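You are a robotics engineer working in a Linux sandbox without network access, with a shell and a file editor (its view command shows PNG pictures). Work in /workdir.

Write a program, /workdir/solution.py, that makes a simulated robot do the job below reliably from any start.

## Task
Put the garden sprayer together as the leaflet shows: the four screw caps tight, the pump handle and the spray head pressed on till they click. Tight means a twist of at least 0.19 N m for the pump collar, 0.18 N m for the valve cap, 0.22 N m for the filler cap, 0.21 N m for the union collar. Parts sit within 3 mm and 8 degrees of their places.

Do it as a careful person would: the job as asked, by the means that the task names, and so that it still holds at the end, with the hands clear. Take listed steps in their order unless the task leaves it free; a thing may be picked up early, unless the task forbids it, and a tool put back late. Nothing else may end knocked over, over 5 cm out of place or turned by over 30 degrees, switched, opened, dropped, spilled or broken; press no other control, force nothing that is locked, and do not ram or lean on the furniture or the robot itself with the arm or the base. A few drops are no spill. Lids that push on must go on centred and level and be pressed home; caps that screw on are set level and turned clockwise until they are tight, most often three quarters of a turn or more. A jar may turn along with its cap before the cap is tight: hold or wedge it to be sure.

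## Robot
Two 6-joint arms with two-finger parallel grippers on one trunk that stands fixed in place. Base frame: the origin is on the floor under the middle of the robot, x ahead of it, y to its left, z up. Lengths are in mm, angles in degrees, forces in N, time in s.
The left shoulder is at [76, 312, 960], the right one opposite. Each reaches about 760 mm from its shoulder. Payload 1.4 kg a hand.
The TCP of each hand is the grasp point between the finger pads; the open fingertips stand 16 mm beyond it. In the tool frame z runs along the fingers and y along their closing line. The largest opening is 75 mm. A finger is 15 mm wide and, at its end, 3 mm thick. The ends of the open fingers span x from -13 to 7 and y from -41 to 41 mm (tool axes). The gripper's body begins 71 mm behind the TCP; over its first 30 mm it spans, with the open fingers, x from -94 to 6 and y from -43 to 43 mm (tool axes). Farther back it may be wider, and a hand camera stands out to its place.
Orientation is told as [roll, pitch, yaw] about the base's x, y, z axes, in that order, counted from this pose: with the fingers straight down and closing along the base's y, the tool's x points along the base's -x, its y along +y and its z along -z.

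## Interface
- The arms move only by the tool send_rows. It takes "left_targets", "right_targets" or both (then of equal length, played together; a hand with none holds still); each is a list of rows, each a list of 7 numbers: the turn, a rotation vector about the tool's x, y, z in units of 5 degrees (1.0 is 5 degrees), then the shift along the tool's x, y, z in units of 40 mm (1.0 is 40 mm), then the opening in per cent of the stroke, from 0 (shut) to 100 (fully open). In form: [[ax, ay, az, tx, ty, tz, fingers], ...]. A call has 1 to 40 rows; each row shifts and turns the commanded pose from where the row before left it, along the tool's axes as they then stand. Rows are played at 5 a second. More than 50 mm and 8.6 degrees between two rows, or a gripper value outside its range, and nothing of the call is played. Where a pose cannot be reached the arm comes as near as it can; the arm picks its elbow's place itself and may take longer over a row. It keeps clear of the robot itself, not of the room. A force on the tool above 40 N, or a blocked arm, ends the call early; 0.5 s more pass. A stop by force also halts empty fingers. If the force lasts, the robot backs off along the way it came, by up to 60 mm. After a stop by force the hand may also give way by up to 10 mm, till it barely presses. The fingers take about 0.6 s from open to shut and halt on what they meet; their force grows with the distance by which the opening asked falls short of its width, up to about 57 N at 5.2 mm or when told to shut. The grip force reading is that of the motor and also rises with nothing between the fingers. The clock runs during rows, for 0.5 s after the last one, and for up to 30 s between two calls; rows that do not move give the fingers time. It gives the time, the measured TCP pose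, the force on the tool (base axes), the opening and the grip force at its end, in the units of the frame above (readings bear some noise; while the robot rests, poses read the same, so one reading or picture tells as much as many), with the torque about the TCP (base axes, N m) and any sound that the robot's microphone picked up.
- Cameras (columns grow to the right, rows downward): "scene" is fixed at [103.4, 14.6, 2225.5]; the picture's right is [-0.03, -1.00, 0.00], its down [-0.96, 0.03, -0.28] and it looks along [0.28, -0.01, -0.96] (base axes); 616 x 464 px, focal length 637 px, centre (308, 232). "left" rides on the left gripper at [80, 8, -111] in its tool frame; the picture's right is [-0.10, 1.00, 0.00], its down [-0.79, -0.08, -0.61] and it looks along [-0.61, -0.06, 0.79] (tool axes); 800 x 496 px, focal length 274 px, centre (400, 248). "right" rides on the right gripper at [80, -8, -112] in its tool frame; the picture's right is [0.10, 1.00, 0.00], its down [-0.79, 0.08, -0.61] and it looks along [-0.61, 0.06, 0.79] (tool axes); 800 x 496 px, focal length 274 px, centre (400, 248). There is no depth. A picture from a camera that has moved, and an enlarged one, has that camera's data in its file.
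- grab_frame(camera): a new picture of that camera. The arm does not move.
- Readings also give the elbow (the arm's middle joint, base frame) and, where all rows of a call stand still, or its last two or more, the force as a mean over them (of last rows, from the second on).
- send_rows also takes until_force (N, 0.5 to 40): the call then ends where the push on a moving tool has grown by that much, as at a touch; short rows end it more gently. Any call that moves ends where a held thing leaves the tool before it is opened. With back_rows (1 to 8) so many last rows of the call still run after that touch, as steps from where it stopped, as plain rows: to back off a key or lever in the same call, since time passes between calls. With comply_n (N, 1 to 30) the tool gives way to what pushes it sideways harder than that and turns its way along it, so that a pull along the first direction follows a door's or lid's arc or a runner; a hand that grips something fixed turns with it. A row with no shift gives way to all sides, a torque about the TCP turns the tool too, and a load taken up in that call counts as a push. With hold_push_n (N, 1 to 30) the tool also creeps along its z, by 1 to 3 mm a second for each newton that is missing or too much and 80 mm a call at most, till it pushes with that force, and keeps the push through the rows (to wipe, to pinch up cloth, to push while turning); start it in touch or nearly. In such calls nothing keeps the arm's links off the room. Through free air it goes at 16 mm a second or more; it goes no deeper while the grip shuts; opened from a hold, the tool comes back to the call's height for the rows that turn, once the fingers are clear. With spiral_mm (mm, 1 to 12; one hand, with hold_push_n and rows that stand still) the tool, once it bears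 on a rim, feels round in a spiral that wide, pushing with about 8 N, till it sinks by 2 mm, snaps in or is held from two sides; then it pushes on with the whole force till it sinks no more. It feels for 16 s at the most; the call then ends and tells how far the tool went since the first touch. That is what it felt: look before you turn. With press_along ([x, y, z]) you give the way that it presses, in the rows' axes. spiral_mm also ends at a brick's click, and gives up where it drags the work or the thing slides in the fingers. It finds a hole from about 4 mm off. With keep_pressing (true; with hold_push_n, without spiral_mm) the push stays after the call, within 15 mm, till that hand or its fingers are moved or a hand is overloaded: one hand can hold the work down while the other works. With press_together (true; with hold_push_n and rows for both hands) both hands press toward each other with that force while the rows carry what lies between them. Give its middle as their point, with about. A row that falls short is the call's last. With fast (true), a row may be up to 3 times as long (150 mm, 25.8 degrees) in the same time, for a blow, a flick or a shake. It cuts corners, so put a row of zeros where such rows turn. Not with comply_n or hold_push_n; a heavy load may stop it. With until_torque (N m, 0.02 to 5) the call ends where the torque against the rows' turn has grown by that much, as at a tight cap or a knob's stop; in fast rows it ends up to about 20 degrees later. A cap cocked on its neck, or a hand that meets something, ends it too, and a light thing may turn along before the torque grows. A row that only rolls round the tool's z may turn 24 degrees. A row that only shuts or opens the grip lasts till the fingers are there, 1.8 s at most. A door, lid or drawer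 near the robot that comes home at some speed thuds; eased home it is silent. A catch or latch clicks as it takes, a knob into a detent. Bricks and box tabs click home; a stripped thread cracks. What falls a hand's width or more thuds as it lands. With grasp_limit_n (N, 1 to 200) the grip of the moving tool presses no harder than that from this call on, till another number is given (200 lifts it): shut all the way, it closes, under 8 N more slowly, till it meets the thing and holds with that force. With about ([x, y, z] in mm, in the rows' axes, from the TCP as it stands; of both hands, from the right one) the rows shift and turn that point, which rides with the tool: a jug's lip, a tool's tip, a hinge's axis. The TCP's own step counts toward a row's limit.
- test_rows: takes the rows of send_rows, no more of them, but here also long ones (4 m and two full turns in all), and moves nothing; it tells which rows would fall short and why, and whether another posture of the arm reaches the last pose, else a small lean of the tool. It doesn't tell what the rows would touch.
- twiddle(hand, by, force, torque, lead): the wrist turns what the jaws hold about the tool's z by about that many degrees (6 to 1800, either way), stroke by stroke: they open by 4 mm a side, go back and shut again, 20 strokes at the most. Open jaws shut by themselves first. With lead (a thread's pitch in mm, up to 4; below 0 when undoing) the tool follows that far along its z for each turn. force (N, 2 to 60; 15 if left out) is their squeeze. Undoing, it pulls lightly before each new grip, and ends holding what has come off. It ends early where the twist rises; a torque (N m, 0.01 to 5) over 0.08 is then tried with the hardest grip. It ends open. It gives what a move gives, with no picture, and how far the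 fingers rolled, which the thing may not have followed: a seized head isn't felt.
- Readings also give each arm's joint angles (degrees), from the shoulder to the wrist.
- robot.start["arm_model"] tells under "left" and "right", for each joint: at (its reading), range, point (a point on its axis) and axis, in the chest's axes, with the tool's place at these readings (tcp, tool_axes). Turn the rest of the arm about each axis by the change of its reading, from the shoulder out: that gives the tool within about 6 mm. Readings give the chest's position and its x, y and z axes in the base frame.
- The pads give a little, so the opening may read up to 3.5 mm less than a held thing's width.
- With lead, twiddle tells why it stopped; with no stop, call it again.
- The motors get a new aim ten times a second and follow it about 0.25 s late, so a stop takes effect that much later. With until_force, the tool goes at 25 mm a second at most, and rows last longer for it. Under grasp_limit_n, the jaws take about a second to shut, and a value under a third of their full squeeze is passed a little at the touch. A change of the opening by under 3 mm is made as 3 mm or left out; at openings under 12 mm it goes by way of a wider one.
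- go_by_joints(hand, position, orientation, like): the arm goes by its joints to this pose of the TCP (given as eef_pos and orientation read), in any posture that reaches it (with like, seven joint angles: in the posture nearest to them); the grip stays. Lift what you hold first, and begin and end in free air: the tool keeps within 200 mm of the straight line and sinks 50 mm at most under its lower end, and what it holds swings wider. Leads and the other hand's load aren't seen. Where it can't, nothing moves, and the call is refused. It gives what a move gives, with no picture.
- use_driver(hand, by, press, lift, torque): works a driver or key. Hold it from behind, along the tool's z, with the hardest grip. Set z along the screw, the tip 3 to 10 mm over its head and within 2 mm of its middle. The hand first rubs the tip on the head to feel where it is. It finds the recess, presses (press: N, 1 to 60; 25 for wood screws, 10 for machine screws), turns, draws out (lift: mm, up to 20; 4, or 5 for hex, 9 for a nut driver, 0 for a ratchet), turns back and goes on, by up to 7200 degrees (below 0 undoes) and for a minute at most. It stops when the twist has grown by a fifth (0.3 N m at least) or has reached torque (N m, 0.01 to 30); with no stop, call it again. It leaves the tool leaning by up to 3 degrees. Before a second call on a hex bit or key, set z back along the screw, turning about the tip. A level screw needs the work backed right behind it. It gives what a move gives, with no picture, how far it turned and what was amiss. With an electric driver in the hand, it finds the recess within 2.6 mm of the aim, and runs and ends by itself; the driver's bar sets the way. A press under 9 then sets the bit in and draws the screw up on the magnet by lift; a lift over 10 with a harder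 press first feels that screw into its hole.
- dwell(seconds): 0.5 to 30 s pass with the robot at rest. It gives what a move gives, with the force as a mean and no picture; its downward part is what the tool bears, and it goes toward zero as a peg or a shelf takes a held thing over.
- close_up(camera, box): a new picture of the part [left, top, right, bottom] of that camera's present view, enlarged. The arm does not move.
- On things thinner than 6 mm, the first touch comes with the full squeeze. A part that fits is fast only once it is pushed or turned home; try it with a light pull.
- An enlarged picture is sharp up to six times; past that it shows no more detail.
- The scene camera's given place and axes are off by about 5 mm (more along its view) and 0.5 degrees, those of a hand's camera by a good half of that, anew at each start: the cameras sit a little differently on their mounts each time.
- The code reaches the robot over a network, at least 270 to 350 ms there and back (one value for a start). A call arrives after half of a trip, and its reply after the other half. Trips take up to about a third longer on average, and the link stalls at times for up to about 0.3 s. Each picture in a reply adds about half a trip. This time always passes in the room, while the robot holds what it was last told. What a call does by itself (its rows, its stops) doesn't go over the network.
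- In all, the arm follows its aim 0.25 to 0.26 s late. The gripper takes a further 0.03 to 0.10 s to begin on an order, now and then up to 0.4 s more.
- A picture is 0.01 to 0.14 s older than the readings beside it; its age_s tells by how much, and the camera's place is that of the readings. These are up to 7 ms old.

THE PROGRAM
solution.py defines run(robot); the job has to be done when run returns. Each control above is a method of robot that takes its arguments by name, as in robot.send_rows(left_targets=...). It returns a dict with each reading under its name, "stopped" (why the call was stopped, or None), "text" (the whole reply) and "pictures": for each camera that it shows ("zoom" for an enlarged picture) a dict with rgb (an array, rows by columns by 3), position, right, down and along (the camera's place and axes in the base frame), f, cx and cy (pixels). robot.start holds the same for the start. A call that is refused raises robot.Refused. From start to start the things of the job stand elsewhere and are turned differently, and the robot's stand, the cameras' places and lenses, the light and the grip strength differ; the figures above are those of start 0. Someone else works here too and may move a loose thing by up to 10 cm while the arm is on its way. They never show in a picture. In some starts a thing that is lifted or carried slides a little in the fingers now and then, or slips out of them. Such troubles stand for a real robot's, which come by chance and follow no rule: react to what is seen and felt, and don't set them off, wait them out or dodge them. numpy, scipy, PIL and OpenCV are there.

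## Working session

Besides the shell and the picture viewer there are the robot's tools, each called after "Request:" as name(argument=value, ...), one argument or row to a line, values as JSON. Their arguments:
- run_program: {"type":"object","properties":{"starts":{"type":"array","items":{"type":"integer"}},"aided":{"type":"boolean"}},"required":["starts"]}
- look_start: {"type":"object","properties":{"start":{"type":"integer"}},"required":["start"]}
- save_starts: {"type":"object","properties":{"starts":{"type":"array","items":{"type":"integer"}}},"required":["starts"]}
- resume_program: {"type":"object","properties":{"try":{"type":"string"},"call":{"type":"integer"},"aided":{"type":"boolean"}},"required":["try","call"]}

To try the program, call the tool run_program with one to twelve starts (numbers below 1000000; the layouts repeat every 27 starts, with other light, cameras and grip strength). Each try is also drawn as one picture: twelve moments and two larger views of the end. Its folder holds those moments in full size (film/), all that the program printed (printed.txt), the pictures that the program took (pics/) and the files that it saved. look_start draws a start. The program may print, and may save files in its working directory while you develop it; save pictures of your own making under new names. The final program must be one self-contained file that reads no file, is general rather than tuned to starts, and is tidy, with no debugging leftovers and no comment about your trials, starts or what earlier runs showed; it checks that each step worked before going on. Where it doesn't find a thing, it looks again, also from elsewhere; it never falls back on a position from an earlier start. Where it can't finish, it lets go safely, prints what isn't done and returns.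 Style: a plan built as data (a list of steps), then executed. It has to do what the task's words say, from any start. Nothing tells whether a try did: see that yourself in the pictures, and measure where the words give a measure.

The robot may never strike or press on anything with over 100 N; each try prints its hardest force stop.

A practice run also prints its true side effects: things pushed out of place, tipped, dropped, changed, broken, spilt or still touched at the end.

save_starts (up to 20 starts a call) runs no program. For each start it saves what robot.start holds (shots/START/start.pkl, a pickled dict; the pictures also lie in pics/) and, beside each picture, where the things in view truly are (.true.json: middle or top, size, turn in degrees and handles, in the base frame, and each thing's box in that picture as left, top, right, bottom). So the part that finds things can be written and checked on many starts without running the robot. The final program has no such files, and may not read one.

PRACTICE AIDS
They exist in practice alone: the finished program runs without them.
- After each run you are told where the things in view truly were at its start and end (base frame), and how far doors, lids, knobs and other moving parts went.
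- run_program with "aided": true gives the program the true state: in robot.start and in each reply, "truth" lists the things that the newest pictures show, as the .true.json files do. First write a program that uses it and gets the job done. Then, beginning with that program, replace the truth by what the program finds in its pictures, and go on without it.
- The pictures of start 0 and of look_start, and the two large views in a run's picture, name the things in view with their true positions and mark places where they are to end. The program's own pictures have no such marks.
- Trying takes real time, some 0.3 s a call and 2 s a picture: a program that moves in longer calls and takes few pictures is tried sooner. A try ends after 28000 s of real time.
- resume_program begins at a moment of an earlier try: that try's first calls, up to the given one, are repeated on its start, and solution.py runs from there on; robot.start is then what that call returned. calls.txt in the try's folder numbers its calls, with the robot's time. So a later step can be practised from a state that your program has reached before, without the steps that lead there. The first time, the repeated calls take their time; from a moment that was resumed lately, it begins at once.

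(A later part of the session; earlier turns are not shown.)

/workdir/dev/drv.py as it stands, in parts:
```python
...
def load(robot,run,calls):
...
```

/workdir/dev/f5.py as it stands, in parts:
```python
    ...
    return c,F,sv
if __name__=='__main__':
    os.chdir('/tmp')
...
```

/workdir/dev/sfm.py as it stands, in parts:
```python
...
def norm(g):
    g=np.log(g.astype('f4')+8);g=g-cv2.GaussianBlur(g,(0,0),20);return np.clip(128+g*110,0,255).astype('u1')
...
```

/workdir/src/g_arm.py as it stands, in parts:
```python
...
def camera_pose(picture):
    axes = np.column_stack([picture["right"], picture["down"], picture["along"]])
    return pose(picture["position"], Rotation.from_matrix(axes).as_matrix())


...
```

View /workdir/runs/060_start233/film.png

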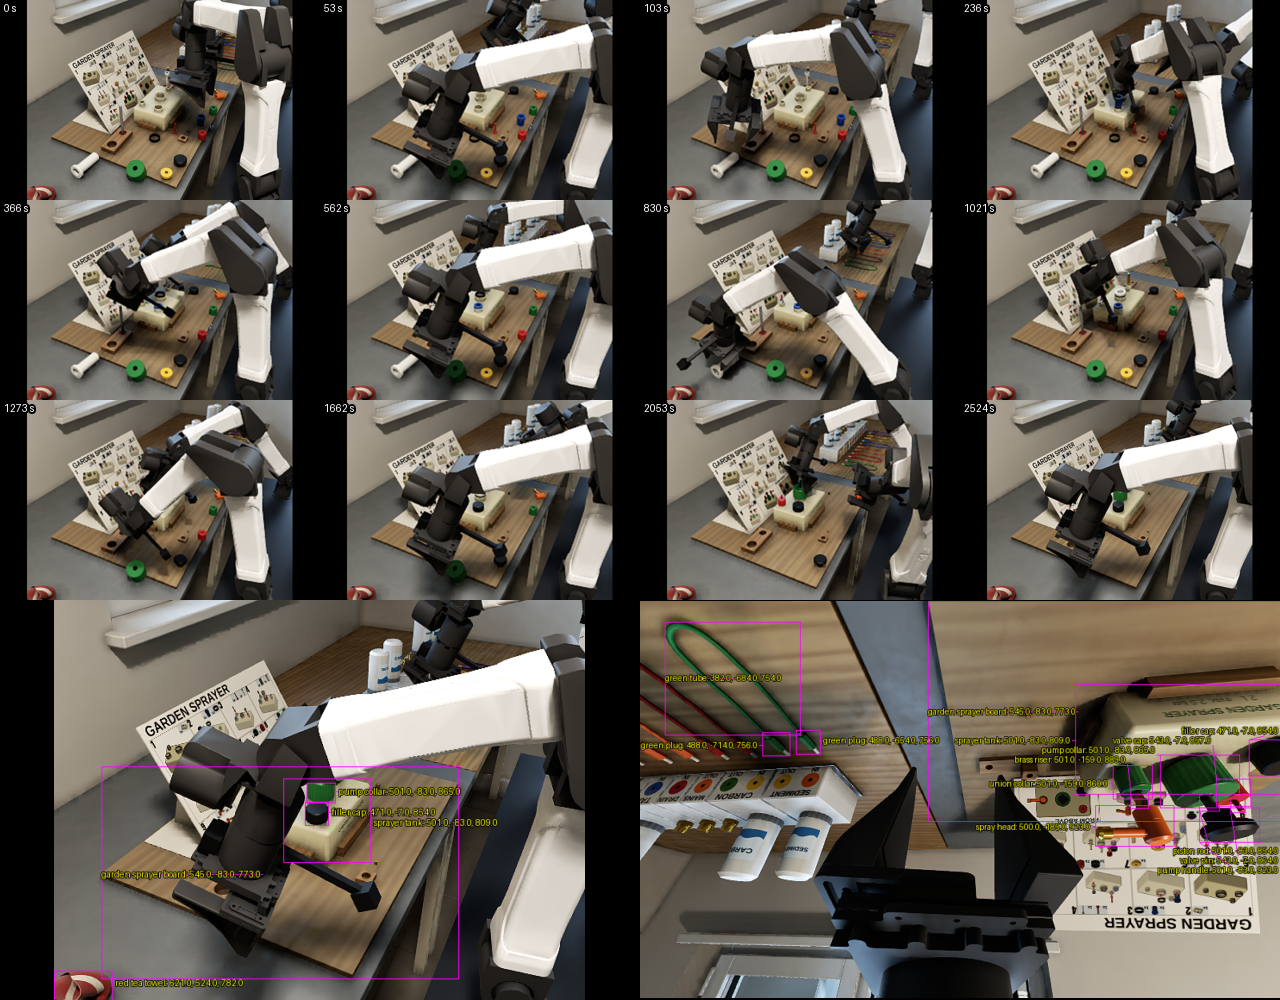

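```bash
cd /workdir && cat runs/060_start233/pics/009_zoom.json | head -c 600; echo; cat > dev/inner.py <<'E'
"""Mosaic of the close-ups taken just before the valve cap goes over pin and spring."""
import sys,glob,json,numpy as np,cv2
run=sys.argv[1]; tanks=eval(sys.argv[2]); out=sys.argv[3]
rows=[]
for s,(x,y) in tanks.items():
    fs=sorted(glob.glob(f'runs/{run}_start{s}/pics/*_zoom.json'),key=lambda f:int(f.split('/')[-1].split('_')[0]))
    necks={'pump':(0,0),'valve':(42,76),'filler':(-30,76),'union':(0,-76)}
    seq=[]
    for f in fs:
        j=json.load(open(f)); j=j.get('camera',j)
        im_w,im_h=800,496
        P=np.array(j['position']);R=np.array([j['right'],j['down'],j['along']]).T
        d=R@np.array([(im_w/2-j['cx'])/j['f'],(im_h/2-j['cy'])/j['f'],1]);d/=np.linalg.norm(d)
        seq.append((f,P,d,j['f']))
    # pairs of consecutive pictures from both hands: triangulate their centre rays
    hits=[]
    for a,b in zip(seq,seq[1:]):
        na,nb=(int(t[0].split('/')[-1].split('_')[0]) for t in (a,b))
        if nb!=na+1 or np.linalg.norm(a[1]-b[1])<100: continue
        A=np.column_stack([a[2],-b[2]]);t=np.linalg.lstsq(A,b[1]-a[1],rcond=None)[0]
        p=(a[1]+t[0]*a[2]+b[1]+t[1]*b[2])/2
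        n=min(necks,key=lambda k:np.hypot(p[0]-x-necks[k][0],p[1]-y-necks[k][1]))
        hits.append((n,a[0],b[0],p))
    groups=[]
    for h in hits:
        if groups and groups[-1][0][0]==h[0]: groups[-1].append(h)
        else: groups.append([h])
    print(s,[(g[0][0],len(g)) for g in groups])
    def first_of_last(name,skip=0):
        gs=[g for g in groups if g[0][0]==name and len(g)>3]
        return gs[-1-skip][0]
    v=first_of_last('valve'); p=first_of_last('pump',1)
    tiles=[]
    for f in (v[1],v[2],p[1],p[2]):
        im=cv2.imread(f[:-5]+'.png'); h,w=im.shape[:2]
        im=cv2.resize(im[:,w//2-h*5//8:w//2+h*5//8],(350,280),interpolation=cv2.INTER_AREA)
        cv2.putText(im,f"{s} {f.split('/')[-1][:-10]}",(4,18),0,0.6,(0,255,255),2); tiles.append(im)
    rows.append(np.hstack(tiles))
cv2.imwrite(out,np.vstack(rows))
E
python dev/inner.py 060 "{226:(501,17),227:(551,-83),228:(551,-183),229:(551,-33),230:(551,-82)}" /tmp/inner_a.png; python dev/inner.py 060 "{231:(450,-83),232:(551,-33),233:(501,-83),234:(600,17),235:(551,-132)}" /tmp/inner_b.png
```

```text
{"position": [341.6, 16.0, 1061.1], "right": [-0.1299, 0.9524, -0.2758], "down": [0.4489, 0.3044, 0.8401], "along": [0.8841, -0.0146, -0.4671], "f": 563.5, "cx": 403.1, "cy": 228.5, "age_s": 0.101}
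226 [('filler', 5), ('pump', 12), ('valve', 4), ('union', 4), ('valve', 5), ('pump', 5), ('union', 4), ('pump', 11), ('filler', 9), ('valve', 5), ('filler', 5), ('union', 11), ('pump', 12), ('union', 8), ('pump', 6)]
227 [('filler', 4), ('pump', 4), ('valve', 4), ('union', 4), ('valve', 5), ('pump', 5), ('union', 5), ('pump', 11), ('filler', 9), ('valve', 12), ('union', 10), ('pump', 10), ('union', 8), ('pump', 6)]
228 [('filler', 4), ('pump', 4), ('valve', 5), ('union', 6), ('valve', 8), ('pump', 6), ('union', 4), ('pump', 10), ('filler', 9), ('valve', 10), ('union', 10), ('pump', 10), ('union', 7), ('pump', 6)]
229 [('filler', 4), ('pump', 4), ('valve', 4), ('union', 4), ('valve', 5), ('pump', 5), ('union', 3), ('pump', 9), ('filler', 9), ('valve', 10), ('union', 11), ('pump', 12), ('union', 9), ('pump', 6)]
230 [('filler', 4), ('pump', 4), ('valve', 4), ('union', 5), ('valve', 3), ('pump', 6), ('union', 4), ('pump', 10), ('filler', 12), ('valve', 10), ('union', 10), ('pump', 13), ('union', 10), ('pump', 6)]
231 [('filler', 5), ('pump', 6), ('valve', 4), ('union', 4), ('valve', 5), ('pump', 8), ('union', 3), ('pump', 9), ('filler', 9), ('valve', 9), ('union', 9), ('pump', 12), ('union', 9), ('pump', 7)]
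232 [('filler', 4), ('pump', 4), ('valve', 5), ('union', 4), ('valve', 9), ('pump', 5), ('union', 5), ('pump', 9), ('filler', 9), ('valve', 11), ('union', 12), ('pump', 12), ('union', 7), ('pump', 6)]
233 [('filler', 4), ('pump', 4), ('valve', 4), ('union', 4), ('valve', 17), ('pump', 5), ('union', 4), ('pump', 9), ('filler', 9), ('valve', 9), ('union', 10), ('pump', 10), ('union', 7), ('pump', 6)]
234 [('filler', 4), ('pump', 4), ('valve', 4), ('union', 4), ('valve', 6), ('pump', 5), ('union', 5), ('pump', 9), ('filler', 3), ('valve', 18), ('union', 11), ('pump', 12), ('union', 10), ('pump', 7)]
235 [('filler', 5), ('pump', 4), ('valve', 4), ('union', 5), ('valve', 4), ('pump', 5), ('union', 5), ('pump', 14), ('filler', 9), ('valve', 16), ('union', 11), ('pump', 16), ('union', 10), ('pump', 6)]
```

View /tmp/inner_a.png

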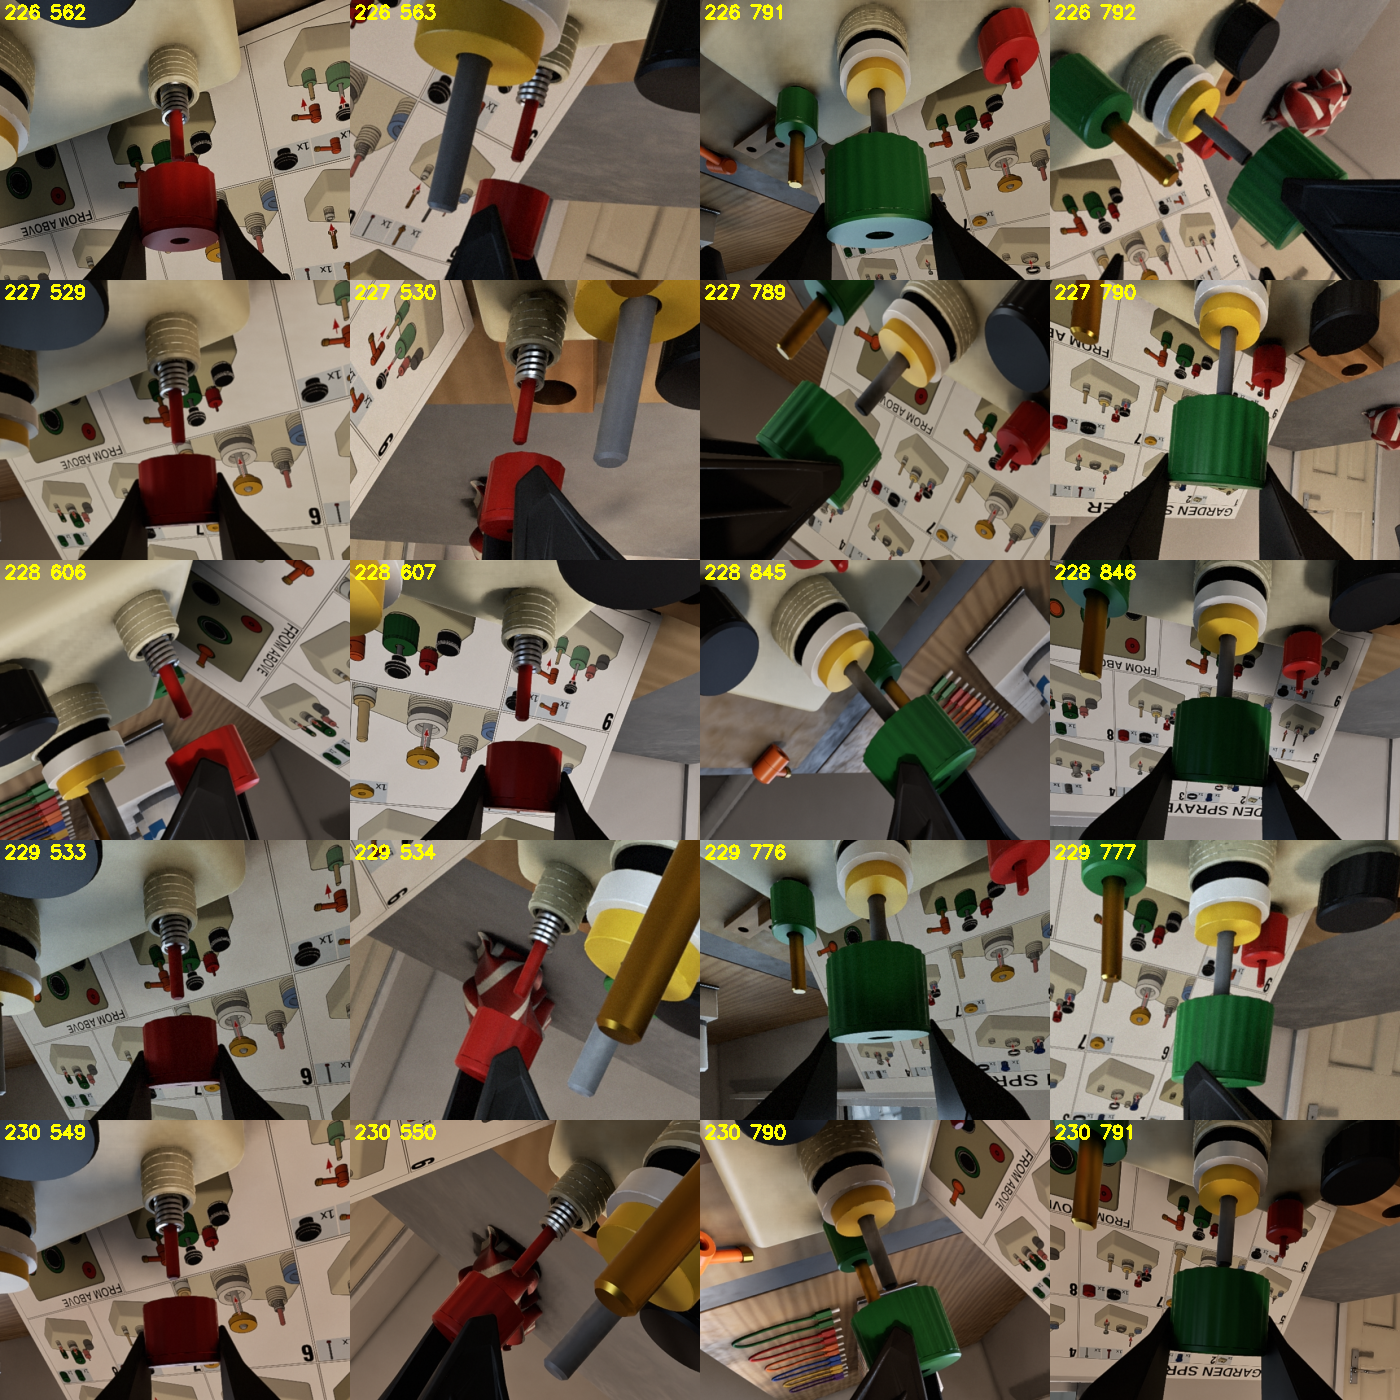

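View /tmp/inner_b.png

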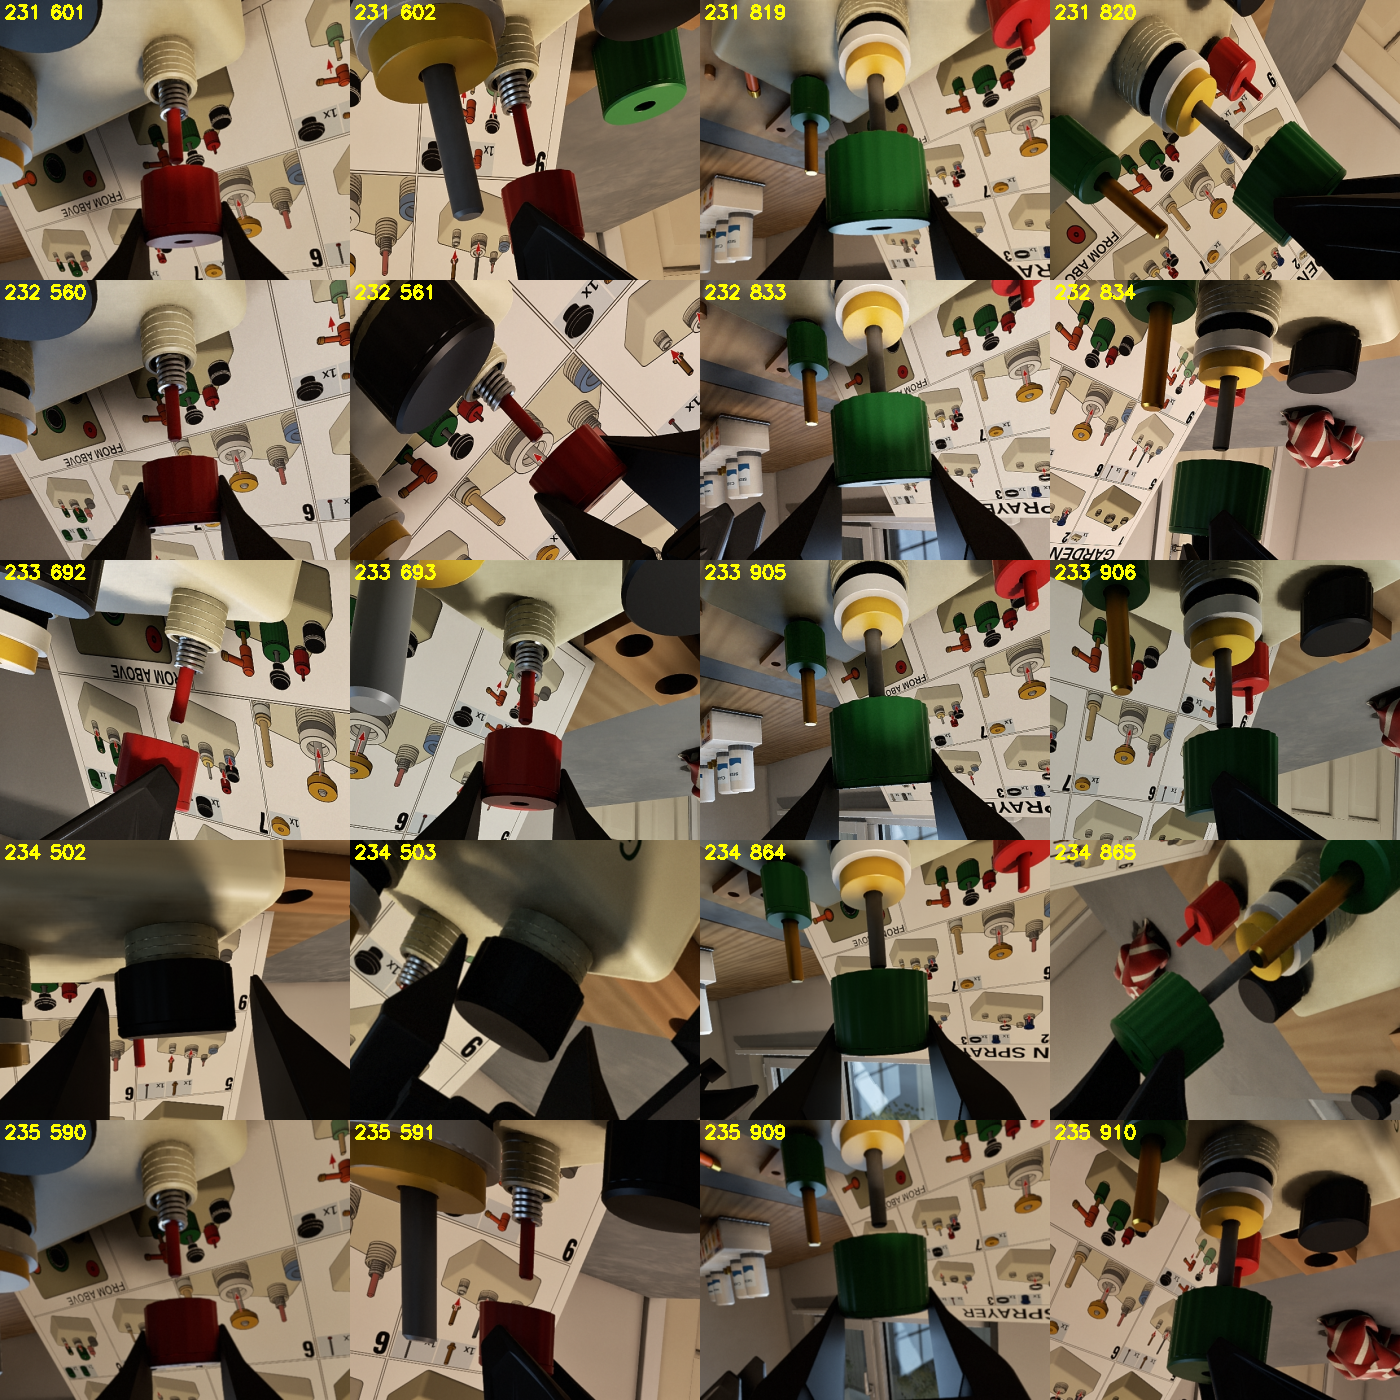

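```bash
cd /workdir && cat > dev/inner2.py <<'E'
import sys,glob,json,numpy as np,cv2
def groups_of(run,s,x,y):
    fs=sorted(glob.glob(f'runs/{run}_start{s}/pics/*_zoom.json'),key=lambda f:int(f.split('/')[-1].split('_')[0]))
    necks={'pump':(0,0),'valve':(42,76),'filler':(-30,76),'union':(0,-76)}
    seq=[]
    for f in fs:
        j=json.load(open(f));P=np.array(j['position']);R=np.array([j['right'],j['down'],j['along']]).T
        d=R@np.array([(400-j['cx'])/j['f'],(248-j['cy'])/j['f'],1]);seq.append((f,P,d/np.linalg.norm(d)))
    groups=[]
    for a,b in zip(seq,seq[1:]):
        na,nb=(int(t[0].split('/')[-1].split('_')[0]) for t in (a,b))
        if nb!=na+1 or np.linalg.norm(a[1]-b[1])<100: continue
        t=np.linalg.lstsq(np.column_stack([a[2],-b[2]]),b[1]-a[1],rcond=None)[0]
        p=(a[1]+t[0]*a[2]+b[1]+t[1]*b[2])/2
        n=min(necks,key=lambda k:np.hypot(p[0]-x-necks[k][0],p[1]-y-necks[k][1]))
        if groups and groups[-1][0][0]==n: groups[-1].append((n,a[0],b[0]))
        else: groups.append([(n,a[0],b[0])])
    return groups
def tile(f,s,size=(250,200)):
    im=cv2.imread(f[:-5]+'.png'); h,w=im.shape[:2]
    im=cv2.resize(im[::-1,::-1][:,w//2-h*5//8:w//2+h*5//8],size,interpolation=cv2.INTER_AREA)
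    cv2.putText(im,f"{s} {f.split('/')[-1][:-10]}",(4,18),0,0.55,(0,255,255),2); return im
def grid(tiles,n):
    tiles=tiles+[tiles[0]*0]*(-len(tiles)%n)
    return np.vstack([np.hstack(tiles[i:i+n]) for i in range(0,len(tiles),n)])
if __name__=='__main__':
    tanks={226:(501,17),227:(551,-83),228:(551,-183),229:(551,-33),230:(551,-82),231:(450,-83),232:(551,-33),233:(501,-83),234:(600,17),235:(551,-132)}
    a,b=[],[]
    for s,(x,y) in tanks.items():
        G=groups_of('060',s,x,y)
        a.append(tile([g for g in G if g[0][0]=='filler'][1][0][1],s))
        b.append(tile([g for g in G if g[0][0]=='union'][2][0][2],s))
    cv2.imwrite('/tmp/inner_c.png',grid(a+b,5))
    g=groups_of('060',233,501,-83)[4]
    cv2.imwrite('/tmp/inner_d.png',grid([tile(h[1],233,(230,184)) for h in g],6))
E
python dev/inner2.py
```

```text
(no output)
```

View /tmp/inner_c.png

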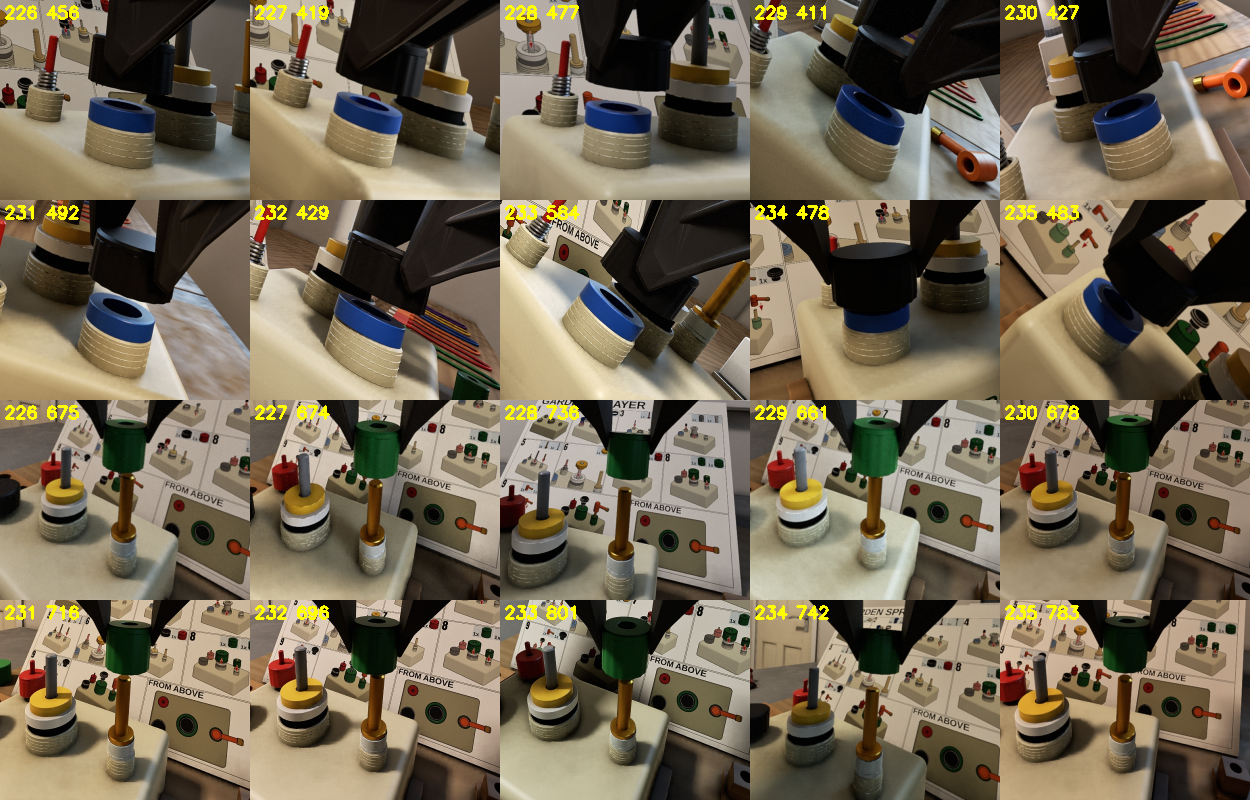

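View /tmp/inner_d.png

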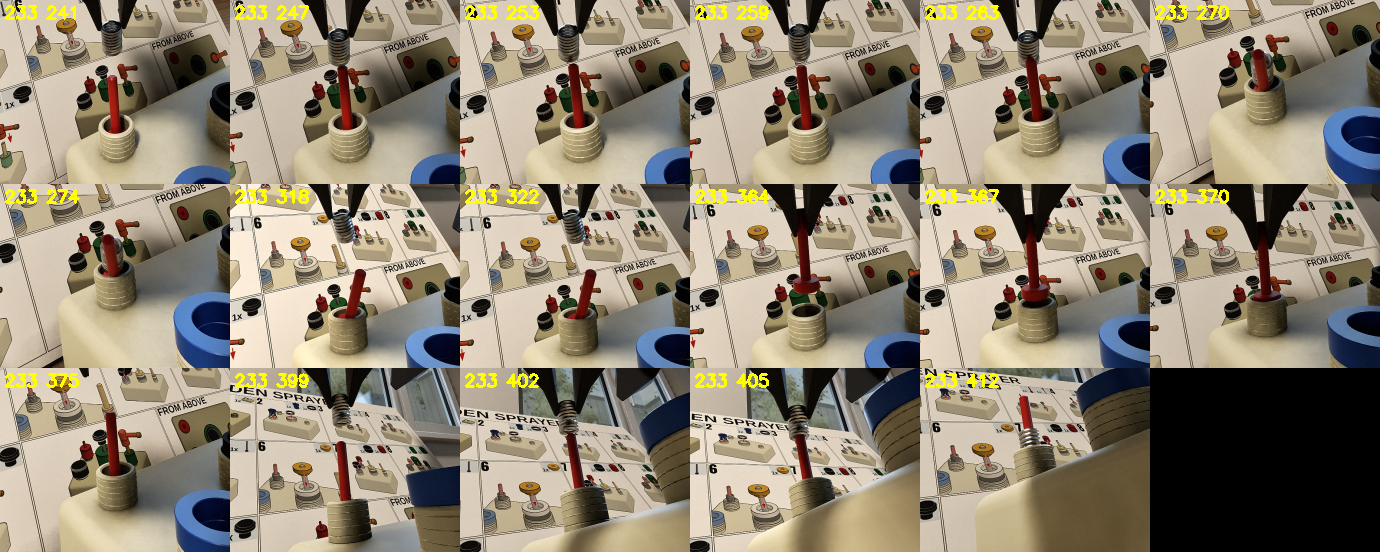

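```bash
cd /workdir && md5sum solution.py && rm -rf runs/060_start*/pics
```

```text
71cdcc70c2e8baf764a19857d6fc6c26  solution.py
```

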